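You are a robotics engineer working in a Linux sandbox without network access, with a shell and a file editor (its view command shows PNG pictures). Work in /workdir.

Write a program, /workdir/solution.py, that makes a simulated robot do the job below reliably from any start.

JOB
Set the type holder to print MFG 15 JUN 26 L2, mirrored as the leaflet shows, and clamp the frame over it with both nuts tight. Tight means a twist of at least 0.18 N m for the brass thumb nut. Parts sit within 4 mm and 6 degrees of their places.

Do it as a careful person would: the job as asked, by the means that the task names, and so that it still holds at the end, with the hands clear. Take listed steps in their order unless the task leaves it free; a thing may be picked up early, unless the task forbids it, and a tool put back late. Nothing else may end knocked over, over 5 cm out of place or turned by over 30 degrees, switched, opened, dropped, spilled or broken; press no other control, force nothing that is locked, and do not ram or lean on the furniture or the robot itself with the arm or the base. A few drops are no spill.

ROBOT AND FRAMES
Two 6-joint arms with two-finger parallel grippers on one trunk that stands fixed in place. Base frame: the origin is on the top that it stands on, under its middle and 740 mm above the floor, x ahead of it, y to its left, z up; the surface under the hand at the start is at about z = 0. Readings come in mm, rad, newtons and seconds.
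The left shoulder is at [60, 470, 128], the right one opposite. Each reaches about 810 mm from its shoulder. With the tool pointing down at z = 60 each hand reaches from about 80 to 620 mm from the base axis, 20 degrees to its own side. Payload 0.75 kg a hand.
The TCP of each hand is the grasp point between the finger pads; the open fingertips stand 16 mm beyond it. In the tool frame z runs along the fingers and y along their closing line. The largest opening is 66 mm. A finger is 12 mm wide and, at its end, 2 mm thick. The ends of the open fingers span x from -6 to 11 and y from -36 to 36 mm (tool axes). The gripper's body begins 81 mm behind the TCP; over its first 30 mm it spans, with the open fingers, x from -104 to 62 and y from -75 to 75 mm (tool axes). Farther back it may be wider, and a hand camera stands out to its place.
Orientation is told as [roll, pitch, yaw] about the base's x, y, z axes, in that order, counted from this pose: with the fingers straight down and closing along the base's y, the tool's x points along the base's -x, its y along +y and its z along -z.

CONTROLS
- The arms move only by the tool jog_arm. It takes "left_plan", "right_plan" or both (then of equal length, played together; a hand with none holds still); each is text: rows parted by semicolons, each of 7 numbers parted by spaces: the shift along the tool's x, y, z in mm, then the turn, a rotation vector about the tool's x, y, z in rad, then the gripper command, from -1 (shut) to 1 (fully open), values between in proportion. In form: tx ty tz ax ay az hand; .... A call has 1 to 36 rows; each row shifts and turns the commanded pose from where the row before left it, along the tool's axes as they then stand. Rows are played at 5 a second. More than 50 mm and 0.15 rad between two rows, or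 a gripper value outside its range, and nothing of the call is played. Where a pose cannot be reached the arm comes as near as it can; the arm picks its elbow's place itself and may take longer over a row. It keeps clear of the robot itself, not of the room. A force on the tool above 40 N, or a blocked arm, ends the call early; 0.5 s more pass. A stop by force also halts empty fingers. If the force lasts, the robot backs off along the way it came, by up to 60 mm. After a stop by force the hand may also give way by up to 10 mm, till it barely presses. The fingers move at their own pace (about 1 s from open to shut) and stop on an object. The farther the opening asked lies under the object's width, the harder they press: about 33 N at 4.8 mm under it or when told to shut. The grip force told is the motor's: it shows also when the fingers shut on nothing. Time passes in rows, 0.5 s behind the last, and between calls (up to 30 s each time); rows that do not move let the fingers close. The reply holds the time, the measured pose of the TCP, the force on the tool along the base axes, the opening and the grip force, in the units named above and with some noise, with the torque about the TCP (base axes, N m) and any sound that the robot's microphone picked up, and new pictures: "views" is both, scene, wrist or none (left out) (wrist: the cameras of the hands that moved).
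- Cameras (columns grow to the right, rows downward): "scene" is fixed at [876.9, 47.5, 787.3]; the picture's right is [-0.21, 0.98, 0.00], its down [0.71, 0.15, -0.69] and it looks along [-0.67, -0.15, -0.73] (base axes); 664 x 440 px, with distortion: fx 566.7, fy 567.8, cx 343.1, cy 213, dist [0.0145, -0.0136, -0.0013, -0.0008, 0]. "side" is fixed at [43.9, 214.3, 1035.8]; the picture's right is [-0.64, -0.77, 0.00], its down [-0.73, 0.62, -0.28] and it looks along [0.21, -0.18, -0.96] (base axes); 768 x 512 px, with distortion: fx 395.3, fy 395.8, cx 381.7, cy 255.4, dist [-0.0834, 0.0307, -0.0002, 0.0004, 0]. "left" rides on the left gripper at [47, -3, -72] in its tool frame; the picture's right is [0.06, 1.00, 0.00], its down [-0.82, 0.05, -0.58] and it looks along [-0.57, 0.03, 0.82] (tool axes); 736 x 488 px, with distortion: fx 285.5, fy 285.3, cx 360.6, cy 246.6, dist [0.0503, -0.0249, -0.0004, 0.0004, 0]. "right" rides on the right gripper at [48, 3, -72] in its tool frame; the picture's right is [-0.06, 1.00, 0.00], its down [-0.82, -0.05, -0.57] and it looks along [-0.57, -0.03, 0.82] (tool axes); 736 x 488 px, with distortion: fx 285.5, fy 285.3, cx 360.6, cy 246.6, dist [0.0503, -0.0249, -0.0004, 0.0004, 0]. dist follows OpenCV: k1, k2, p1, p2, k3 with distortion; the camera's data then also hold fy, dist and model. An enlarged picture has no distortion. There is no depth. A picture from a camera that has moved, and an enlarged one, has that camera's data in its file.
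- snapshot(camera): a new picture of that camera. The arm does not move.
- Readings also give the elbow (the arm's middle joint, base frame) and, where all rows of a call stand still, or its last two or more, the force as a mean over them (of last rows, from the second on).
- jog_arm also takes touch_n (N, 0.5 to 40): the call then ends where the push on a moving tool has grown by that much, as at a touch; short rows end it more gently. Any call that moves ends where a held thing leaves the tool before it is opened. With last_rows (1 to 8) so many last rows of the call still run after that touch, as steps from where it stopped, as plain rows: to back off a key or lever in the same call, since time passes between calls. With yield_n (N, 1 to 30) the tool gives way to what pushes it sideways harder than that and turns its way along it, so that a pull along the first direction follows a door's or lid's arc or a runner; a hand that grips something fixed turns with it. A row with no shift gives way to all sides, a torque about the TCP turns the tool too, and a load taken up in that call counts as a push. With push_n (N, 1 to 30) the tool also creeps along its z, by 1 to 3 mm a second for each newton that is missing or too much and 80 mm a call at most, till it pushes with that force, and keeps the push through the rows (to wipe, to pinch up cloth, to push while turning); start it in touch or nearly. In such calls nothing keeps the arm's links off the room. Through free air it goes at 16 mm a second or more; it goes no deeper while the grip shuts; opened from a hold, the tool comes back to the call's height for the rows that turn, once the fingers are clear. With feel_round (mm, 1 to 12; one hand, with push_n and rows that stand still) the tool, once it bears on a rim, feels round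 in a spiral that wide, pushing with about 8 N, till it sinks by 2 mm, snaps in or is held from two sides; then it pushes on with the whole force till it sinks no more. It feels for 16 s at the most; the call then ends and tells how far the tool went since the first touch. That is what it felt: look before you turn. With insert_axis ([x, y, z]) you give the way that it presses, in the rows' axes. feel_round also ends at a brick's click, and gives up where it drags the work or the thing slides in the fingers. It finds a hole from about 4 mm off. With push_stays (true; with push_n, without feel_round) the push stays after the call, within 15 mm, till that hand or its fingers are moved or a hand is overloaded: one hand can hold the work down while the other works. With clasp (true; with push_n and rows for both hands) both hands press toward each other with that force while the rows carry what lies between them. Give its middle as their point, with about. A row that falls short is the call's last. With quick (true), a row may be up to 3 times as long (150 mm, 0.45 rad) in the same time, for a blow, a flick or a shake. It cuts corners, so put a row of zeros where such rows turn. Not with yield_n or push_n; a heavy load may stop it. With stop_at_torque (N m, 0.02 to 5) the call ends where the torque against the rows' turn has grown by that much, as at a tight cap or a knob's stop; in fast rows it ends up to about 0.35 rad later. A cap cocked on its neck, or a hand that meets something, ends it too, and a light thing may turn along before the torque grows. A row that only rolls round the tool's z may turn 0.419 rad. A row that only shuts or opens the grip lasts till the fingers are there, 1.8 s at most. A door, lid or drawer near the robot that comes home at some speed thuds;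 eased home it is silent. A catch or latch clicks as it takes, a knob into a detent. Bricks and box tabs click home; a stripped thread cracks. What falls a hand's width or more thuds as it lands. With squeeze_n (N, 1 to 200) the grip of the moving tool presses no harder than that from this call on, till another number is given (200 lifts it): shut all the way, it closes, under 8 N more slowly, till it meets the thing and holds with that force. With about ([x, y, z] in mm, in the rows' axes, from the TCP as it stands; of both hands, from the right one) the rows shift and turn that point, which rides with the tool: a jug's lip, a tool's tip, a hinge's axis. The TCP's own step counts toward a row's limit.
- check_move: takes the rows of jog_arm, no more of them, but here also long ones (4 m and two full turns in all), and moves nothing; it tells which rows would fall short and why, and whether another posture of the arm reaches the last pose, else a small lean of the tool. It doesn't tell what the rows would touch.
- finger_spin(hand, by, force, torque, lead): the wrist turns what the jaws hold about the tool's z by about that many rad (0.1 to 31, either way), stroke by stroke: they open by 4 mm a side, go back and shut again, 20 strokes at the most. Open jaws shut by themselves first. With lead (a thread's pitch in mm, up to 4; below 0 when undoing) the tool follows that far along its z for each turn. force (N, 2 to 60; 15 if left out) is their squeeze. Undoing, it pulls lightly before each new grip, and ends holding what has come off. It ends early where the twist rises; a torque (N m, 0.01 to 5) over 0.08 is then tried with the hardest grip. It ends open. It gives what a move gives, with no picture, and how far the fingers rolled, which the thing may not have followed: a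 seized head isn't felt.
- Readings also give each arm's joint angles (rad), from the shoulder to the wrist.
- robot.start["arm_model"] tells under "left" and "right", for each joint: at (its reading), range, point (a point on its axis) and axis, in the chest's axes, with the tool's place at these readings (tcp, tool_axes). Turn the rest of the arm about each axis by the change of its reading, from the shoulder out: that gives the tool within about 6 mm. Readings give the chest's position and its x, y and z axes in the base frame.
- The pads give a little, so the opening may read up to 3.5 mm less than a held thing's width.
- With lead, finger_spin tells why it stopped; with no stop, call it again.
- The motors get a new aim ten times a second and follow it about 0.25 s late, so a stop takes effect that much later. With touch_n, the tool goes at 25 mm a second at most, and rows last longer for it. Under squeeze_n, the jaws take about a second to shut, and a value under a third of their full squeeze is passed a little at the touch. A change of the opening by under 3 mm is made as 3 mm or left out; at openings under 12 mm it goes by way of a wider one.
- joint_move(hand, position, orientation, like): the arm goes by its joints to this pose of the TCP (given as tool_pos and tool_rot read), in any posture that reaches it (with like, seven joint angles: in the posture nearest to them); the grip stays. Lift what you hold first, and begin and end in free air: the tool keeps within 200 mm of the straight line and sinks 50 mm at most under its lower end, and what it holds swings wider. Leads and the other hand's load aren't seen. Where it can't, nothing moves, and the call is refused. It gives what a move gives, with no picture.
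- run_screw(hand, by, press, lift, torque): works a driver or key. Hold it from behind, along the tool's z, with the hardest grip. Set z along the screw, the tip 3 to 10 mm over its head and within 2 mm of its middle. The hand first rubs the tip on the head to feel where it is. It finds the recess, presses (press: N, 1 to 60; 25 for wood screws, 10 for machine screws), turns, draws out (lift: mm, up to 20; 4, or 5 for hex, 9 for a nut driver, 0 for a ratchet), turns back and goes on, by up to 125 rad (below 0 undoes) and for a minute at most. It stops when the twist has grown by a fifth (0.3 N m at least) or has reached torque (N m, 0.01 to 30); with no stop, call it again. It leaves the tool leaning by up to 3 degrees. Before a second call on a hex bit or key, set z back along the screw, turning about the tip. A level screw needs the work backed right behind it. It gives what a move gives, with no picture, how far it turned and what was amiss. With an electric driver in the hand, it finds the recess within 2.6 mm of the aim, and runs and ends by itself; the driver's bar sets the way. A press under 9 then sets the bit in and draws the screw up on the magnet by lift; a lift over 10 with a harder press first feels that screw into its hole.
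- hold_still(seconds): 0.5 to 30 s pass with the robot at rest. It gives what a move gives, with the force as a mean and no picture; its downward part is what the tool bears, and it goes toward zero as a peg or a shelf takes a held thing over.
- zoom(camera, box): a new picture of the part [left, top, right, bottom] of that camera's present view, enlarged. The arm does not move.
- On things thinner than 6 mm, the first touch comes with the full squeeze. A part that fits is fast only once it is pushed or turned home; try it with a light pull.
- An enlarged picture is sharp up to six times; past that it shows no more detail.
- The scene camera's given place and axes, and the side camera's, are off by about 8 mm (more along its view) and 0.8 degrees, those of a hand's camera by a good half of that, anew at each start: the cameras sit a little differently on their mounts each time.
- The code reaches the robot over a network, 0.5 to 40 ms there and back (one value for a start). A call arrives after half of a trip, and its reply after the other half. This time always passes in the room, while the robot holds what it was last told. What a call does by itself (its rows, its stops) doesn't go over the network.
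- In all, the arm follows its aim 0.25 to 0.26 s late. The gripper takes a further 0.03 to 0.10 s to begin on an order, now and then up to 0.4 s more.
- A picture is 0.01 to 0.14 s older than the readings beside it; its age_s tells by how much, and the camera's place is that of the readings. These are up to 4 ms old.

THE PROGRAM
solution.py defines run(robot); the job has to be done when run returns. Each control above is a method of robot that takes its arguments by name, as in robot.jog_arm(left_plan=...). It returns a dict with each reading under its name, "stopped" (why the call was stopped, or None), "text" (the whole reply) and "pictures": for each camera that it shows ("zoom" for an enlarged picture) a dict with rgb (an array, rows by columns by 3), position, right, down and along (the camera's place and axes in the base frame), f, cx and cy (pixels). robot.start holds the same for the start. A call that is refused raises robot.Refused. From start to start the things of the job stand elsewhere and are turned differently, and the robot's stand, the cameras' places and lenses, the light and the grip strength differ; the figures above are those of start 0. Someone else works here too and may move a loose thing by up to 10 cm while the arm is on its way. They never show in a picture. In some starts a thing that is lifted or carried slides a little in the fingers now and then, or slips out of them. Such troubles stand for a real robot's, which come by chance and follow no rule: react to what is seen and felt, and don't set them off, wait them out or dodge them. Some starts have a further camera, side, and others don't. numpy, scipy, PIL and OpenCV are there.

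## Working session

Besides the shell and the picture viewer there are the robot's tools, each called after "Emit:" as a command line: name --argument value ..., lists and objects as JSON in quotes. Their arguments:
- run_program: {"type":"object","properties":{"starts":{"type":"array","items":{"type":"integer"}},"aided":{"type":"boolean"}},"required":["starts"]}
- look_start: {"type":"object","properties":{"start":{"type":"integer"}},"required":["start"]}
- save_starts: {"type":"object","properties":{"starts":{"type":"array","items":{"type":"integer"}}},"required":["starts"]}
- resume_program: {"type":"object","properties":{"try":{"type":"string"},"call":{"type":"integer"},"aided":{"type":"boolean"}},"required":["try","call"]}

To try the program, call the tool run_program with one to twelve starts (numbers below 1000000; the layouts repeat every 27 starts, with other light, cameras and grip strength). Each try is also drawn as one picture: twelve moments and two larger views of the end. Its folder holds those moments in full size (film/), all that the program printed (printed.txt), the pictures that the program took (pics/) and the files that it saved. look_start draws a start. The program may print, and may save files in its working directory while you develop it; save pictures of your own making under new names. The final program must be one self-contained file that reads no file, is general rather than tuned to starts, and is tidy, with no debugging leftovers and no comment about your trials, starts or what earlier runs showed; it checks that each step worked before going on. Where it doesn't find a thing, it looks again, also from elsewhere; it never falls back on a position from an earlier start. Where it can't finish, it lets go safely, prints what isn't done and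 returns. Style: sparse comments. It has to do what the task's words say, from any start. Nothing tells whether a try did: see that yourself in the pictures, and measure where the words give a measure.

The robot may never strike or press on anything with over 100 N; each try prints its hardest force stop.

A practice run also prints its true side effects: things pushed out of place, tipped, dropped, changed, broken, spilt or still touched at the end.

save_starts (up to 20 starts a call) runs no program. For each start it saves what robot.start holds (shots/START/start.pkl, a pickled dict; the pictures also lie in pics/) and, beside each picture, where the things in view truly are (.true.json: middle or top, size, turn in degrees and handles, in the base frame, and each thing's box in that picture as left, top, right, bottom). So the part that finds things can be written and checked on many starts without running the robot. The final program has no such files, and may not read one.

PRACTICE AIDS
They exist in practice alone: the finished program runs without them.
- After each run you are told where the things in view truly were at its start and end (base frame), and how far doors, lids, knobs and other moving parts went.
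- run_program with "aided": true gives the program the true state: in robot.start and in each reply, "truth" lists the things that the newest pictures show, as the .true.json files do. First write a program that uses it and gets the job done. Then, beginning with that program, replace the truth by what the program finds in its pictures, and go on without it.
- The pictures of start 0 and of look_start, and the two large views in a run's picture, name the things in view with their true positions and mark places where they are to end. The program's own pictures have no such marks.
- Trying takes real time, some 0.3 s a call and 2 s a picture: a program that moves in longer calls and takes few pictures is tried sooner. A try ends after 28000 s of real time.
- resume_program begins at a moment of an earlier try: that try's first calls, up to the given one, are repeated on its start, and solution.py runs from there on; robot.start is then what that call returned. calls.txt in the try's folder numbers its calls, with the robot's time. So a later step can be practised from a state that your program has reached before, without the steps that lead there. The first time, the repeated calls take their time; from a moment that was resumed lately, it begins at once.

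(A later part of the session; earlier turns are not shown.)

Emit:
resume_program --try "074_start148" --call 339

```text
start 148: the program ran to its end; ended at 701 s after 169 calls; force stops 0; side effects: none; picture: runs/081_start148/film.png
truly, at the start (base frame, mm): mfg type middle [269.0, 305.0, 19.0], turned -74.0 degrees; figure one type middle [178.0, 218.0, 19.0], turned -74.0 degrees; figure five type middle [248.0, 178.0, 19.0], turned -74.0 degrees; june type middle [199.0, 345.0, 19.0], turned -74.0 degrees; figure two type middle [145.0, 329.0, 19.0], turned -74.0 degrees; figure six type middle [301.0, 194.0, 19.0], turned -74.0 degrees; letter l type middle [215.0, 289.0, 19.0], turned -74.0 degrees; figure two type middle [285.0, 249.0, 19.0], turned -74.0 degrees; clamp frame middle [207.0, -344.0, 17.0], turned -87.0 degrees; brass thumb nut middle [314.0, -436.0, 6.0], turned 171.0 degrees; brass thumb nut middle [321.0, -183.0, 6.0], turned -36.0 degrees; sealed box carton middle [550.0, -490.0, 65.0], turned -86.0 degrees; frame rest middle [207.0, -344.0, 7.0], turned -87.0 degrees; figure three type middle [252.0, 361.0, 19.0], turned -74.0 degrees; july type middle [231.0, 234.0, 19.0], turned -74.0 degrees; type case middle [223.0, 261.0, 6.0], turned -74.0 degrees
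truly, at the end (base frame, mm): mfg type middle [235.0, -111.0, 39.0], turned -90.0 degrees; figure one type middle [235.0, -86.0, 39.0], turned -90.0 degrees; figure five type middle [235.0, -72.0, 39.0], turned -90.0 degrees; june type middle [235.0, -47.0, 39.0], turned -90.0 degrees; figure two type middle [235.0, -22.0, 39.0], turned -90.0 degrees; figure six type middle [235.0, -8.0, 39.0], turned -90.0 degrees; letter l type middle [235.0, 6.0, 39.0], turned -90.0 degrees; figure two type middle [235.0, 20.0, 39.0], turned -90.0 degrees; clamp frame middle [235.0, -49.0, 39.0], turned -90.0 degrees; brass thumb nut middle [235.0, -162.0, 53.0], turned -1.0 degrees; brass thumb nut middle [321.0, -183.0, 6.0], turned -36.0 degrees; frame rest middle [208.0, -344.0, 7.0], turned -87.0 degrees; figure three type middle [252.0, 361.0, 19.0], turned -74.0 degrees; july type middle [231.0, 233.0, 19.0], turned -74.0 degrees; figure seven type middle [161.0, 273.0, 19.0], turned -74.0 degrees; type case middle [223.0, 261.0, 6.0], turned -74.0 degrees
3 [0, 0, 1, 0, 0, 0]
687 start_thread<run SLIP [ 236. -168.   82.]
4.5 [1, 1, 'the nut has slid in the finger', 'the nut has slid in the finger', 'the nut has slid in the finger', 'the right hand: stopped in row']
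6 ["the nut isn't seen in the fing", "the nut isn't seen in the fing", "the nut isn't seen in the fing", "the nut isn't seen in the fing", "the nut isn't seen in the fing", "the nut isn't seen in the fing"]
```

Emit:
resume_program --try "067_start140" --call 516

```text
start 140: the program ran to its end; ended at 865 s after 112 calls; force stops 0; side effects: none; picture: runs/082_start140/film.png
truly, at the start (base frame, mm): mfg type middle [212.0, 273.0, 19.0], turned -60.0 degrees; figure one type middle [144.0, 167.0, 19.0], turned -60.0 degrees; figure five type middle [222.0, 145.0, 19.0], turned -60.0 degrees; june type middle [134.0, 295.0, 19.0], turned -60.0 degrees; figure two type middle [86.0, 267.0, 19.0], turned -60.0 degrees; figure six type middle [270.0, 173.0, 19.0], turned -60.0 degrees; letter l type middle [163.0, 245.0, 19.0], turned -60.0 degrees; figure two type middle [241.0, 223.0, 19.0], turned -60.0 degrees; clamp frame middle [402.0, -375.0, 17.0], turned -78.0 degrees; brass thumb nut middle [399.0, -24.0, 6.0], turned -3.0 degrees; brass thumb nut middle [167.0, -397.0, 6.0], turned 172.0 degrees; july type middle [193.0, 195.0, 19.0], turned -60.0 degrees; exp type middle [173.0, 117.0, 19.0], turned -60.0 degrees; type case middle [178.0, 220.0, 6.0], turned -60.0 degrees; figure seven type middle [115.0, 217.0, 19.0], turned -60.0 degrees; figure three type middle [183.0, 323.0, 19.0], turned -60.0 degrees
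truly, at the end (base frame, mm): mfg type middle [285.0, -111.0, 39.0], turned -90.0 degrees; figure one type middle [285.0, -86.0, 39.0], turned -90.0 degrees; figure five type middle [285.0, -72.0, 39.0], turned -90.0 degrees; june type middle [285.0, -47.0, 39.0], turned -90.0 degrees; figure two type middle [285.0, 20.0, 39.0], turned -90.0 degrees; figure six type middle [285.0, -8.0, 39.0], turned -90.0 degrees; letter l type middle [285.0, 6.0, 39.0], turned -90.0 degrees; figure two type middle [285.0, -22.0, 39.0], turned -90.0 degrees; clamp frame middle [285.0, -51.0, 39.0], turned -90.0 degrees; brass thumb nut middle [285.0, 62.0, 52.0], turned 150.0 degrees; brass thumb nut middle [285.0, -162.0, 47.0], turned -164.0 degrees; exp type middle [173.0, 117.0, 19.0], turned -60.0 degrees; july type middle [193.0, 195.0, 19.0], turned -60.0 degrees; type case middle [178.0, 220.0, 6.0], turned -60.0 degrees; figure seven type middle [115.0, 217.0, 19.0], turned -60.0 degrees; frame rest middle [402.0, -375.0, 7.0], turned -78.0 degrees
846 start_thread<run SLIP [279.  67.  79.]
3 [0, 0, 1, 1, 'the left hand: stopped in row ', "the nut isn't seen in the fing"]
4.5 ["the nut isn't seen in the fing", "the nut isn't seen in the fing", "the nut isn't seen in the fing", "the nut isn't seen in the fing", "the nut isn't seen in the fing", "the nut isn't seen in the fing"]
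6 ["the nut isn't seen in the fing", "the nut isn't seen in the fing", "the nut isn't seen in the fing", "the nut isn't seen in the fing", "the nut isn't seen in the fing", "the nut isn't seen in the fing"]
```

Emit:
resume_program --try "067_start139" --call 320

```text
start 139: the program ran to its end; ended at 657 s after 160 calls; force stops 0; side effects: none; picture: runs/083_start139/film.png
truly, at the start (base frame, mm): mfg type middle [279.0, 246.0, 19.0], turned -111.0 degrees; figure one type middle [154.0, 231.0, 19.0], turned -111.0 degrees; figure five type middle [186.0, 157.0, 19.0], turned -111.0 degrees; june type middle [247.0, 320.0, 19.0], turned -111.0 degrees; figure two type middle [194.0, 339.0, 19.0], turned -111.0 degrees; figure six type middle [238.0, 137.0, 19.0], turned -111.0 degrees; letter l type middle [226.0, 265.0, 19.0], turned -111.0 degrees; figure two type middle [258.0, 191.0, 19.0], turned -111.0 degrees; clamp frame middle [346.0, -340.0, 17.0], turned -115.0 degrees; brass thumb nut middle [378.0, 47.0, 6.0], turned 79.0 degrees; brass thumb nut middle [236.0, -249.0, 6.0], turned 74.0 degrees; figure three type middle [299.0, 300.0, 19.0], turned -111.0 degrees; leaflet middle [542.0, -19.0, 133.0], turned -92.0 degrees; july type middle [206.0, 211.0, 19.0], turned -111.0 degrees; type case middle [216.0, 238.0, 6.0], turned -111.0 degrees; figure seven type middle [174.0, 285.0, 19.0], turned -111.0 degrees
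truly, at the end (base frame, mm): mfg type middle [285.0, -111.0, 39.0], turned -90.0 degrees; figure one type middle [285.0, -86.0, 39.0], turned -90.0 degrees; figure five type middle [285.0, -72.0, 39.0], turned -90.0 degrees; june type middle [285.0, -47.0, 39.0], turned -90.0 degrees; figure two type middle [285.0, -22.0, 39.0], turned -90.0 degrees; figure six type middle [285.0, -8.0, 39.0], turned -90.0 degrees; letter l type middle [285.0, 6.0, 39.0], turned -90.0 degrees; figure two type middle [285.0, 20.0, 39.0], turned -90.0 degrees; clamp frame middle [286.0, -49.0, 39.0], turned -90.0 degrees; brass thumb nut middle [378.0, 47.0, 6.0], turned 79.0 degrees; brass thumb nut middle [285.0, -162.0, 53.0], turned -93.0 degrees; figure three type middle [299.0, 300.0, 19.0], turned -111.0 degrees; frame rest middle [345.0, -339.0, 7.0], turned -115.0 degrees; figure seven type middle [174.0, 285.0, 19.0], turned -111.0 degrees; july type middle [206.0, 211.0, 19.0], turned -111.0 degrees; type case middle [216.0, 238.0, 6.0], turned -111.0 degrees
3 [1, 0, 1, 0, 0, 0]
639 start_thread<run SLIP [ 288. -165.   80.]
4.5 [1, 'the right hand: stopped in row', "the nut isn't seen in the fing", "the nut isn't seen in the fing", "the nut isn't seen in the fing", "the nut isn't seen in the fing"]
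6 ["the nut isn't seen in the fing", "the nut isn't seen in the fing", "the nut isn't seen in the fing", "the nut isn't seen in the fing", "the nut isn't seen in the fing", "the nut isn't seen in the fing"]
```

```bash
cd /workdir && cat src/80_nuts.py
```

```text
class Fitter:
    """Screws the nuts down, each with the arm on its side."""

    OPEN, CARRY, STROKE = 44.0, 110.0, 4.5
    # Stops on torque leave out the wrist's friction, so the nut gets about 0.1 N m more.
    SEATING, TIGHTENING = 0.13, 0.27

    def __init__(self, bench):
        self.bench = bench
        self.loose, self.turned = [], {}

    def survey(self, wanted):
        """Looks the table over till so many loose nuts are known, each with the picture that shows it."""
        bench, self.loose, spots = self.bench, [], []
        x, y = bench.holder[:2, 3]
        views = [(bench.right, x - 5, y - 50, 240), (bench.right, 210, -280, 300), (bench.right, 70, -220, 270),
                 (bench.right, 370, -280, 280), (bench.right, 130, -90, 260), (bench.right, x + 70, y - 60, 250),
                 (bench.left, x - 20, y + 130, 250), (bench.left, 80, 200, 270), (bench.left, 330, 250, 280)]
        for arm, *view in views:
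            picture = bench.overview(arm, *view)
            spots += patches(picture, yellowness(picture) > 0.26, NUT_RADIUS)
            for rough in find_nuts(picture):
                if all(norm((rough.pose - T)[:2, 3]) > 24 for T, _ in self.loose):
                    for fit in find_nuts(arm.look(rough.pose[:3, 3], 110)):
                        if norm((fit.pose - rough.pose)[:2, 3]) < 10 and bench.beside_holder(fit.pose):
                            self.loose.append((pose((*rough.pose[:2, 3], NUT_HEIGHT)), picture))
            if len(self.loose) >= wanted:
                return
        if not self.loose:
            raise Trouble("a nut had fallen" if self.rescue(spots) else "no loose nut was found")

    def rescue(self, spots, floor=2.0):
        """Brings a nut that lies awkwardly at one of these spots to a bare one. Tells whether there was any."""
        bench = self.bench
        for arm in (bench.right, bench.left):
            near = [spot for spot in spots if (spot[1] > bench.holder[1, 3] / 2) == (arm is bench.left)]
            if Righter(bench, arm).rescue(nut_lies(), near, floor) is not None:
                return True
        return False

    def clear_holder(self, arm):
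        """Takes away a nut that has landed on the holder or against it."""
        bench = self.bench
        bench.above_holder(arm)
        bench.sight_holder(arm, 8, model=line_edges(bench.row, framed_edges), least=0.35)
        picture = bench.look_past_studs(arm, bench.holder[:3, 3], 220)
        for floor, size in ((HOLDER_TOP + 8, (130, 24)), (2, (142, 56))):
            spots = patches(picture, yellowness(picture) > 0.26, floor + 9)
            if self.rescue([spot for spot in spots if not bench.beside_holder(pose(spot), size)], floor):
                return

    @staticmethod
    def hold(yaw, tilt=0.0):
        """The hand's pose in a nut's frame, with the nut's middle between the fingertips."""
        return pointing((0, 0, -NUT_HEIGHT / 2), yaw, tilt) @ pose((3 - 6 * abs(tilt)) * Z - FINGERTIP)

    def best_hold(self, arm, T, picture, tilts, bend=0.8):
        """The hold that leaves the most room for the fingers and the hand, if there is one."""
        green, wall = greenness(picture), self.bench.wall(picture, T)
        landing = np.array([(x, side * y, 0) for x in (-3, 10) for y in (21, 27, 33) for side in (-1, 1)])
        holds = []
        for tilt in tilts:
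            for yaw in np.arange(24) * np.pi / 12:
                grasp = T @ self.hold(yaw, tilt)
                spots = picture.pixels(carry(grasp, landing) * (1, 1, 0))
                bare = np.where(picture.shows(spots), picture.sample(spots, green) > 0.06, 0.7).mean()
                room = self.bench.clearance(grasp, self.OPEN, wall)
                if room > 2:
                    holds.append((min(room, 22) + 50 * bare - 25 * abs(tilt) + 2 * np.cos(yaw - arm.easy_yaw), yaw, tilt))
        return next((self.hold(yaw, tilt) for _, yaw, tilt in sorted(holds, reverse=True)
                     if self.bench.can_take(arm, T @ self.hold(yaw, tilt), self.CARRY, bend)), None)

    def pick(self, arm, T, hold):
        arm.opening = self.OPEN
        self.bench.travel(arm, shifted(T @ hold, Z * 70), self.CARRY, 6)
        fit = min(find_nuts(arm.look(T[:3, 3], 140), T[2, 3] - NUT_HEIGHT),
                  key=lambda fit: norm((fit.pose - T)[:2, 3]), default=None)
        if fit is None or norm((fit.pose - T)[:2, 3]) > 30:
            raise Trouble("the nut isn't where it was")
        T = pose(fit.pose[:3, 3])
        arm.settle(shifted(T @ hold, Z * 24), 2.5, 2)
        picture = arm.look(carry(T, (0, 0, -5)), 90)
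        fit = Fit(picture, nut_edges, T, [3, 3, 3, 0.01, 0.01, 1e-4]).search(3)
        if fit.score < 0.4:
            raise Trouble("the nut wasn't seen clearly")
        T = pose(fit.pose[:3, 3])
        self.bench.take(arm, T @ hold, T)
        if not self.gripped(arm):
            raise Trouble("the nut isn't in the fingers")
        return not upside_down(picture, T)

    @staticmethod
    def gripped(arm):
        return 21.5 < arm.width < 28

    def check_held(self, arm, hold):
        picture = arm.look(carry(arm.load, (0, 0, -5)), 90)
        outline = partial(nut_edges, rim=False)
        if not self.gripped(arm) or arm.measure_load(picture, outline, [2, 1.5, 2, 0.03, 0.03, 1e-4]) < 0.4:
            raise Trouble("the nut isn't seen in the fingers")
        slide = carry(inv(arm.held), FINGERTIP) - carry(hold, FINGERTIP)
        if abs(slide).max() > 5.5 or norm(np.cross(arm.held[:3, 2], hold[2, :3])) > 0.12:
            raise Trouble("the nut has slid in the fingers")

    def relay(self, arm, T, picture):
        """Brings a nut to where this arm can take it upright."""
        bench = self.bench
        leans = (0, -0.2, 0.2, -0.4, 0.4, -0.6, 0.6)
        for carrier, tilts in ((bench.other(arm), [0]), (arm, leans), (bench.other(arm), leans)):
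            bench.clear_for(carrier)
            hold = self.best_hold(carrier, T, picture, tilts)
            if hold is not None:
                break
        else:
            raise Trouble("a nut is out of reach")
        tilt = -np.arcsin(hold[2, 0])
        aim = np.array([170, 0 if carrier is not arm else arm.chain.shoulder[1] * 0.4])
        for x in (150, bench.holder[0, 3] + 60):
            view = bench.overview(carrier, x, aim[1] + carrier.chain.shoulder[1] * 0.1)
            spots = bench.bare_spots(view, 36)
            for spot in spots[np.argsort(np.linalg.norm((spots - aim) * (0.5, 1), axis=1))][:90:3]:
                stage = pose((*spot, NUT_HEIGHT))
                if arm.reaches(stage @ self.hold(arm.easy_yaw), bend=0.95):
                    landing = self.best_hold(carrier, stage, view, [tilt])
                    if landing is not None and bench.clearance(stage @ self.hold(0), self.OPEN) > 8:
                        self.pick(carrier, T, hold)
                        bench.put_down(carrier, stage @ landing, self.CARRY)
                        return stage, view
        raise Trouble("there is no room to hand a nut over")

    def start_thread(self, arm, stud, hold, wobble):
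        """Sets the nut on the stud, gives it its first turn and tries it with a light pull."""
        bench, top = self.bench, stud[:3, 3]
        yaw = min((0, np.pi), key=lambda yaw: (arm.chain.wound(arm.joints_for(pointing(top + 20 * Z, yaw))) + 2.6) % (2 * np.pi))

        def at(back, height):
            return pointing(top + Z * height, yaw) @ pose(-X * back - point)

        def sight(spread):
            bench.sight_holder(arm, spread, carry(arm.load, nut_corners()), model=line_edges(bench.row, framed_edges))

        point = carry(arm.held, (0, 0, -NUT_HEIGHT))
        bench.travel(arm, at(22, 50), self.CARRY, 8, step=25)
        self.check_held(arm, hold)
        point = carry(arm.held, (0, 0, -NUT_HEIGHT))
        sight(6)
        arm.settle(at(20, 15), 2.5, 2, step=10)
        sight(2)
        picture = arm.look(top, 60)
        picture.free = picture.without(carry(arm.load, nut_corners()))
        fit = Fit(picture, stud_edges, stud, [1.5, 1.5, 0.3, 1e-4, 1e-4, 1e-4]).search(3)
        if fit.score > 0.4:
            arm.correct(stud @ inv(fit.pose))
        arm.settle(at(0, 11), 1.5, 2, step=8)
        arm.settle(at(0, 3.5), 0.9, 4, step=5)
        origin, arm.origin = arm.origin, None
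        arm.move(at(0, -5), step=2)
        sight(2)
        arm.spin(top - 5 * Z, point, min(2.7 - arm.chain.wound(arm.joints), self.STROKE), wobble)
        arm.move(pose(top + 8 * Z - arm.pose[:3, :3] @ point, arm.pose[:3, :3]), step=4)
        if not self.gripped(arm):
            raise Trouble("the nut left the fingers")
        if carry(arm.pose, point)[2] - top[2] > 3:
            arm.origin = origin
            return False
        arm.move(pose(top - 2 * Z - arm.pose[:3, :3] @ point, arm.pose[:3, :3]), step=4)
        return True

    def stroke(self, arm, stud, angle, twist):
        """Takes a fresh grip on the nut and turns it by angle or up to that twist. Gives why it stopped."""
        place = stud[:3, 3] - 4 * Z
        arm.grip(38)
        arm.rebase()
        wound = arm.chain.wound(arm.joints)
        arm.spin(place, FINGERTIP, np.clip(wound - 0.3, -self.STROKE / 2, self.STROKE / 2 - angle) - wound)
        arm.settle(pointing(place, yaw_of(arm.pose @ pose(turn=FINGERS_DOWN))) @ pose(-FINGERTIP), 2.2, 2, step=5)
        arm.grip(0)
        if not self.gripped(arm):
            del self.turned[arm]
            raise Trouble("the nut isn't on its stud")
        return arm.spin(place, FINGERTIP, angle, stop_at_torque=twist)

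    def run_down(self, arm, stud):
        """Turns the nut till it seats, tightens it in short strokes and tries whether it holds."""
        seatings = 0
        for _ in range(18):
            if self.stroke(arm, stud, self.STROKE, self.SEATING):
                for _ in range(4):
                    self.stroke(arm, stud, 0.45, self.TIGHTENING)
                if any("torque" in self.stroke(arm, stud, 0.45, self.SEATING) and self.gripped(arm) for _ in range(4)):
                    return
                seatings += 1
                if seatings == 3:
                    break
            else:
                self.turned[arm] += self.STROKE
        raise Trouble("the nut didn't get tight")

    def nut_gap(self, arm, stud):
        """How far a nut on this stud is seen to stand above the frame; None if there is none."""
        bench, top = self.bench, stud[:3, 3]
        seat = shifted(stud, Z * (FRAME_THICKNESS + NUT_HEIGHT - STUD_HEIGHT))
        bench.clear_for(arm)
        bench.travel(arm, pointing(top + (-35, 0, 75), 0), 125, 8)
        bench.sight_holder(arm, 8, carry(seat, nut_corners()), model=line_edges(bench.row, framed_edges))
        bench.sight_holder(arm, 1, carry(seat, nut_corners()), model=line_edges(bench.row, holder_base))
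        picture = arm.look(top, 90)
        for fit in find_nuts(picture, seat[2, 3] - NUT_HEIGHT + 3):
            ray = fit.pose[:3, 3] - picture.eye
            point = picture.eye + ray * ((top - picture.eye)[:2] @ ray[:2]) / (ray[:2] @ ray[:2])
            if norm((point - top)[:2]) < 5 and -6 < point[2] - seat[2, 3] < 14:
                return point[2] - seat[2, 3]
        return None

    def regain(self, arm, stud):
        """Brings the open fingers round a nut that is on its stud, by sight and by a touch on the frame."""
        top = stud[:3, 3]

        def at(height):
            return pointing(top + Z * height, 0) @ pose(-FINGERTIP)

        arm.grip(self.OPEN)
        arm.settle(at(32), 2, 3, step=10)
        misses = [(stud - fit.pose)[:3, 3] * (1, 1, 0) for fit in find_nuts(arm.look(top, 90), top[2] - 6)]
        if min(map(norm, misses), default=np.inf) < 12:
            arm.correct(pose(min(misses, key=norm)))
        arm.settle(at(18), 1.5, 3, step=8)
        felt = arm.lower(40)
        miss = HOLDER_TOP + FRAME_THICKNESS - carry(arm.pose, FINGERTIP)[2]
        if not felt or abs(miss) > 10:
            raise Trouble("the frame wasn't felt")
        arm.correct(pose(Z * miss))
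        arm.settle(at(-4), 1.5, 3, step=5)

    def fetch(self, arm):
        bench = self.bench
        if bench.setbacks:
            self.clear_holder(arm)
        if bench.setbacks or not self.loose:
            self.survey(2 - len(self.turned))
        self.loose.sort(key=lambda nut: nut[0][1, 3] * np.sign(arm.chain.shoulder[1]))
        T, picture = self.loose.pop()
        for bend in (0.98, 0.8):
            bench.clear_for(arm)
            hold = self.best_hold(arm, T, picture, [0], bend)
            if hold is not None:
                if self.pick(arm, T, hold):
                    return hold
                Righter(bench, arm).turn_nut_over()
                raise Trouble("the nut lay upside down")
            if bend > 0.8:
                T, picture = self.relay(arm, T, picture)
        raise Trouble("the nut is out of reach")

    def fasten(self, arm, u):
        stud = self.bench.in_holder(u, 0, STUD_HEIGHT)
        if self.bench.setbacks and (self.nut_gap(arm, stud) is not None or arm in self.turned):
            self.regain(arm, stud)
        else:
            hold = self.fetch(arm)
            if not any(self.start_thread(arm, stud, hold, wobble) for wobble in (3, 4.5, 3, 6)):
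                raise Trouble("the nut didn't take on its stud")
        self.turned.setdefault(arm, 0.0)
        self.run_down(arm, stud)
        arm.grip(38)
        arm.rise(60)
        gap = self.nut_gap(arm, stud)
        if gap is None or gap > (8 if self.turned[arm] > 6.5 * self.STROKE else 5):
            raise Trouble("the nut isn't down on the frame")
```

```bash
cd /workdir && cat dev/t11.py dev/resume.py && ls runs | tail -20
```

```text
import glob
def run(robot):
    n=int(re.search(r'start(\d+)',os.getcwd()).group(1))
    b=resumed(robot);restore(b,sorted(glob.glob(f'/workdir/runs/0[67][47]_start{n}/state8.pkl'))[0]);f=Fitter(b)
    arm=max((b.left,b.right),key=lambda a:a.reply[a.side+'_finger_force']);arm.opening=0;arm.opened=44;arm.restart()
    hold=f.hold(0);arm.held=inv(hold);stud=b.in_holder(STUD_AT*(1 if arm is b.right else -1),0,STUD_HEIGHT)
    for wobble in (3,4.5,6):
        out=[]
        for k in range(6):
            try:
                ok=f.start_thread(arm,stud,hold,wobble);out.append(int(ok))
                if ok:
                    point=carry(arm.held,(0,0,-NUT_HEIGHT))
                    arm.spin(stud[:3,3]+Z*2,point,max(-5.0,-2.85-arm.chain.wound(arm.joints)));arm.rise(30)
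            except Trouble as e: out.append(str(e)[:30])
        print(wobble,out)
import pickle,os,re
class Wrap:
    def __init__(s,robot):
        s._r=robot;n=int(re.search(r'start(\d+)',os.getcwd()).group(1))
        s.start=dict(pickle.load(open(f'/workdir/shots/{n if n<40 else n%27}/start.pkl','rb')))
        s.start.update({k:v for k,v in robot.hold_still(seconds=0.5).items() if k.startswith(('left_','right_'))})
    def __getattr__(s,k): return getattr(s._r,k)
def resumed(robot):
    w=Wrap(robot);b=Bench(w)
    for a in (b.left,b.right):
        width=a.width;a.width=66;a.calibrate(Picture(w.start['pictures'][a.side]));a.width=width
    return b
def keep(b):
    pickle.dump((b.holder,b.row,[(a.offset,a.lean,a.mount) for a in(b.left,b.right)]),open('state.pkl','wb'))
def restore(b,path):
    b.holder,b.row,arms=pickle.load(open(path,'rb'))
    for a,(a_o,a_l,a_m) in zip((b.left,b.right),arms): a.offset,a.lean,a.mount=a_o,a_l,a_m
074_start138
074_start141
074_start145
074_start146
074_start147
074_start148
074_start149
074_start150
074_start151
074_start152
074_start153
075_start148
076_start148
077_start148
078_start140
079_start148
080_start140
081_start148
082_start140
083_start139
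```

```bash
cd /workdir && grep -n "def spin" -A26 src/40_arm.py && sed -i 's/for wobble in (3,4.5,6):/for wobble in (4.5,6):/; s/for k in range(6):/for k in range(3):/' dev/t11.py && python3 dev/build.py dev/resume.py dev/t11.py dev/debug.py
```

```text
218:    def spin(self, place, point, angle, wobble=0.0, **options):
219-        """Turns the upright hand clockwise about its point, which stays at place or circles round it."""
220-        yaw = yaw_of(self.lean @ self.chain.forward(self.goal)[:3, :3] @ FINGERS_DOWN)
221-        shares = np.linspace(0, 1, int(abs(angle) / 0.13) + 2)[1:]
222-        circle = [wobble * np.sin(np.pi * s) ** 2 * rot(Z * 8 * np.pi * s)[0] for s in shares]
223-        return self.move(*(pointing(place + off, yaw - angle * s) @ pose(-point) for s, off in zip(shares, circle)),
224-                         step=20, **options)
225-
226-    def settle(self, T, within=1.0, tries=5, step=30.0):
227-        """Moves through free air to T and corrects till it is there."""
228-        for _ in range(tries):
229-            miss = inv(T) @ self.pose
230-            if norm(miss[:3, 3]) < within and norm(rotvec(miss)) < 0.012 * max(within, 0.7):
231-                return
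232-            self.rebase()
233-            self.move(T, step=step)
234-
235-    def lower(self, most):
236-        """Goes straight down till the hand bears on something, and eases off. Tells whether it does."""
237-        self.rebase()
238-        start = self.pose
239-        self.move(shifted(start, -Z * 5), step=3)
240-        unloaded = max(self.force[2], 3)
241-        for depth in np.arange(10, most + 5, 5):
242-            before = self.pose[2, 3]
243-            self.move(shifted(start, -Z * depth), step=3)
244-            if before - self.pose[2, 3] < 2.5 or self.force[2] > unloaded + 8:
```

Emit:
resume_program --try "074_start148" --call 339

```text
start 148: the program ran to its end; ended at 485 s after 43 calls; force stops 0; side effects: none; picture: runs/084_start148/film.png
truly, at the start (base frame, mm): mfg type middle [269.0, 305.0, 19.0], turned -74.0 degrees; figure one type middle [178.0, 218.0, 19.0], turned -74.0 degrees; figure five type middle [248.0, 178.0, 19.0], turned -74.0 degrees; june type middle [199.0, 345.0, 19.0], turned -74.0 degrees; figure two type middle [145.0, 329.0, 19.0], turned -74.0 degrees; figure six type middle [301.0, 194.0, 19.0], turned -74.0 degrees; letter l type middle [215.0, 289.0, 19.0], turned -74.0 degrees; figure two type middle [285.0, 249.0, 19.0], turned -74.0 degrees; clamp frame middle [207.0, -344.0, 17.0], turned -87.0 degrees; brass thumb nut middle [314.0, -436.0, 6.0], turned 171.0 degrees; brass thumb nut middle [321.0, -183.0, 6.0], turned -36.0 degrees; sealed box carton middle [550.0, -490.0, 65.0], turned -86.0 degrees; frame rest middle [207.0, -344.0, 7.0], turned -87.0 degrees; figure three type middle [252.0, 361.0, 19.0], turned -74.0 degrees; july type middle [231.0,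 234.0, 19.0], turned -74.0 degrees; type case middle [223.0, 261.0, 6.0], turned -74.0 degrees
truly, at the end (base frame, mm): mfg type middle [235.0, -111.0, 39.0], turned -90.0 degrees; figure one type middle [235.0, -86.0, 39.0], turned -90.0 degrees; figure five type middle [235.0, -72.0, 39.0], turned -90.0 degrees; june type middle [235.0, -47.0, 39.0], turned -90.0 degrees; figure two type middle [235.0, -22.0, 39.0], turned -90.0 degrees; figure six type middle [235.0, -8.0, 39.0], turned -90.0 degrees; letter l type middle [235.0, 6.0, 39.0], turned -90.0 degrees; figure two type middle [235.0, 20.0, 39.0], turned -90.0 degrees; clamp frame middle [235.0, -49.0, 39.0], turned -90.0 degrees; brass thumb nut middle [235.0, -162.0, 52.0], turned -4.0 degrees; brass thumb nut middle [321.0, -183.0, 6.0], turned -36.0 degrees; frame rest middle [208.0, -344.0, 7.0], turned -87.0 degrees; figure three type middle [252.0, 361.0, 19.0], turned -74.0 degrees; july type middle [231.0, 233.0, 19.0], turned -74.0 degrees; figure seven type middle [161.0, 273.0, 19.0], turned -74.0 degrees; type case middle [223.0, 261.0, 6.0], turned -74.0 degrees
473 start_thread<run SLIP [ 235. -169.   79.]
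4.5 [1, 'the right hand: stopped in row', "the nut isn't seen in the fing"]
6 ["the nut isn't seen in the fing", "the nut isn't seen in the fing", "the nut isn't seen in the fing"]
```

Emit:
resume_program --try "067_start140" --call 516

```text
start 140: the program ran to its end; ended at 794 s after 58 calls; force stops 0; side effects: none; picture: runs/085_start140/film.png
truly, at the start (base frame, mm): mfg type middle [212.0, 273.0, 19.0], turned -60.0 degrees; figure one type middle [144.0, 167.0, 19.0], turned -60.0 degrees; figure five type middle [222.0, 145.0, 19.0], turned -60.0 degrees; june type middle [134.0, 295.0, 19.0], turned -60.0 degrees; figure two type middle [86.0, 267.0, 19.0], turned -60.0 degrees; figure six type middle [270.0, 173.0, 19.0], turned -60.0 degrees; letter l type middle [163.0, 245.0, 19.0], turned -60.0 degrees; figure two type middle [241.0, 223.0, 19.0], turned -60.0 degrees; clamp frame middle [402.0, -375.0, 17.0], turned -78.0 degrees; brass thumb nut middle [399.0, -24.0, 6.0], turned -3.0 degrees; brass thumb nut middle [167.0, -397.0, 6.0], turned 172.0 degrees; july type middle [193.0, 195.0, 19.0], turned -60.0 degrees; exp type middle [173.0, 117.0, 19.0], turned -60.0 degrees; type case middle [178.0, 220.0, 6.0], turned -60.0 degrees; figure seven type middle [115.0, 217.0, 19.0], turned -60.0 degrees; figure three type middle [183.0, 323.0, 19.0], turned -60.0 degrees
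truly, at the end (base frame, mm): mfg type middle [285.0, -111.0, 39.0], turned -90.0 degrees; figure one type middle [285.0, -86.0, 39.0], turned -90.0 degrees; figure five type middle [285.0, -72.0, 39.0], turned -90.0 degrees; june type middle [285.0, -47.0, 39.0], turned -90.0 degrees; figure two type middle [285.0, 20.0, 39.0], turned -90.0 degrees; figure six type middle [285.0, -8.0, 39.0], turned -90.0 degrees; letter l type middle [285.0, 6.0, 39.0], turned -90.0 degrees; figure two type middle [285.0, -22.0, 39.0], turned -90.0 degrees; clamp frame middle [285.0, -51.0, 39.0], turned -90.0 degrees; brass thumb nut middle [285.0, 62.0, 52.0], turned 133.0 degrees; brass thumb nut middle [285.0, -162.0, 47.0], turned -164.0 degrees; exp type middle [173.0, 117.0, 19.0], turned -60.0 degrees; july type middle [193.0, 195.0, 19.0], turned -60.0 degrees; type case middle [178.0, 220.0, 6.0], turned -60.0 degrees; figure seven type middle [115.0, 217.0, 19.0], turned -60.0 degrees; frame rest middle [402.0, -375.0, 7.0], turned -78.0 degrees
785 start_thread<run SLIP [281.  66.  82.]
4.5 [1, 0, 'the left hand: stopped in row ']
6 ["the nut isn't seen in the fing", "the nut isn't seen in the fing", "the nut isn't seen in the fing"]
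```

Emit:
resume_program --try "067_start139" --call 320

```text
start 139: the program ran to its end; ended at 565 s after 95 calls; force stops 0; side effects: wj type nut2 is still touched; picture: runs/086_start139/film.png
truly, at the start (base frame, mm): mfg type middle [279.0, 246.0, 19.0], turned -111.0 degrees; figure one type middle [154.0, 231.0, 19.0], turned -111.0 degrees; figure five type middle [186.0, 157.0, 19.0], turned -111.0 degrees; june type middle [247.0, 320.0, 19.0], turned -111.0 degrees; figure two type middle [194.0, 339.0, 19.0], turned -111.0 degrees; figure six type middle [238.0, 137.0, 19.0], turned -111.0 degrees; letter l type middle [226.0, 265.0, 19.0], turned -111.0 degrees; figure two type middle [258.0, 191.0, 19.0], turned -111.0 degrees; clamp frame middle [346.0, -340.0, 17.0], turned -115.0 degrees; brass thumb nut middle [378.0, 47.0, 6.0], turned 79.0 degrees; brass thumb nut middle [236.0, -249.0, 6.0], turned 74.0 degrees; figure three type middle [299.0, 300.0, 19.0], turned -111.0 degrees; leaflet middle [542.0, -19.0, 133.0], turned -92.0 degrees; july type middle [206.0, 211.0, 19.0], turned -111.0 degrees; type case middle [216.0, 238.0, 6.0], turned -111.0 degrees; figure seven type middle [174.0, 285.0, 19.0], turned -111.0 degrees
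truly, at the end (base frame, mm): mfg type middle [285.0, -111.0, 39.0], turned -90.0 degrees; figure one type middle [285.0, -86.0, 39.0], turned -90.0 degrees; figure five type middle [285.0, -72.0, 39.0], turned -90.0 degrees; june type middle [285.0, -47.0, 39.0], turned -90.0 degrees; figure two type middle [285.0, -22.0, 39.0], turned -90.0 degrees; figure six type middle [285.0, -8.0, 39.0], turned -90.0 degrees; letter l type middle [285.0, 6.0, 39.0], turned -90.0 degrees; figure two type middle [285.0, 20.0, 39.0], turned -90.0 degrees; clamp frame middle [286.0, -49.0, 39.0], turned -90.0 degrees; brass thumb nut middle [378.0, 47.0, 6.0], turned 79.0 degrees; brass thumb nut middle [264.0, -158.0, 104.0], turned 166.0 degrees; figure three type middle [299.0, 300.0, 19.0], turned -111.0 degrees; frame rest middle [345.0, -339.0, 7.0], turned -115.0 degrees; figure seven type middle [174.0, 285.0, 19.0], turned -111.0 degrees; july type middle [206.0, 211.0, 19.0], turned -111.0 degrees; type case middle [216.0, 238.0, 6.0], turned -111.0 degrees
4.5 [0, 1, 1]
6 [1, 1, 'the nut has slid in the finger']
```

```bash
cd /workdir && sed -i 's/for wobble in (3, 4.5, 3, 6)/for wobble in (4.5, 6, 4.5, 6)/' src/80_nuts.py && grep -n "for wobble in" src/80_nuts.py && python3 dev/build.py dev/debug.py && cp -r src tmp/src_v8
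```

```text
263:            if not any(self.start_thread(arm, stud, hold, wobble) for wobble in (4.5, 6, 4.5, 6)):
```

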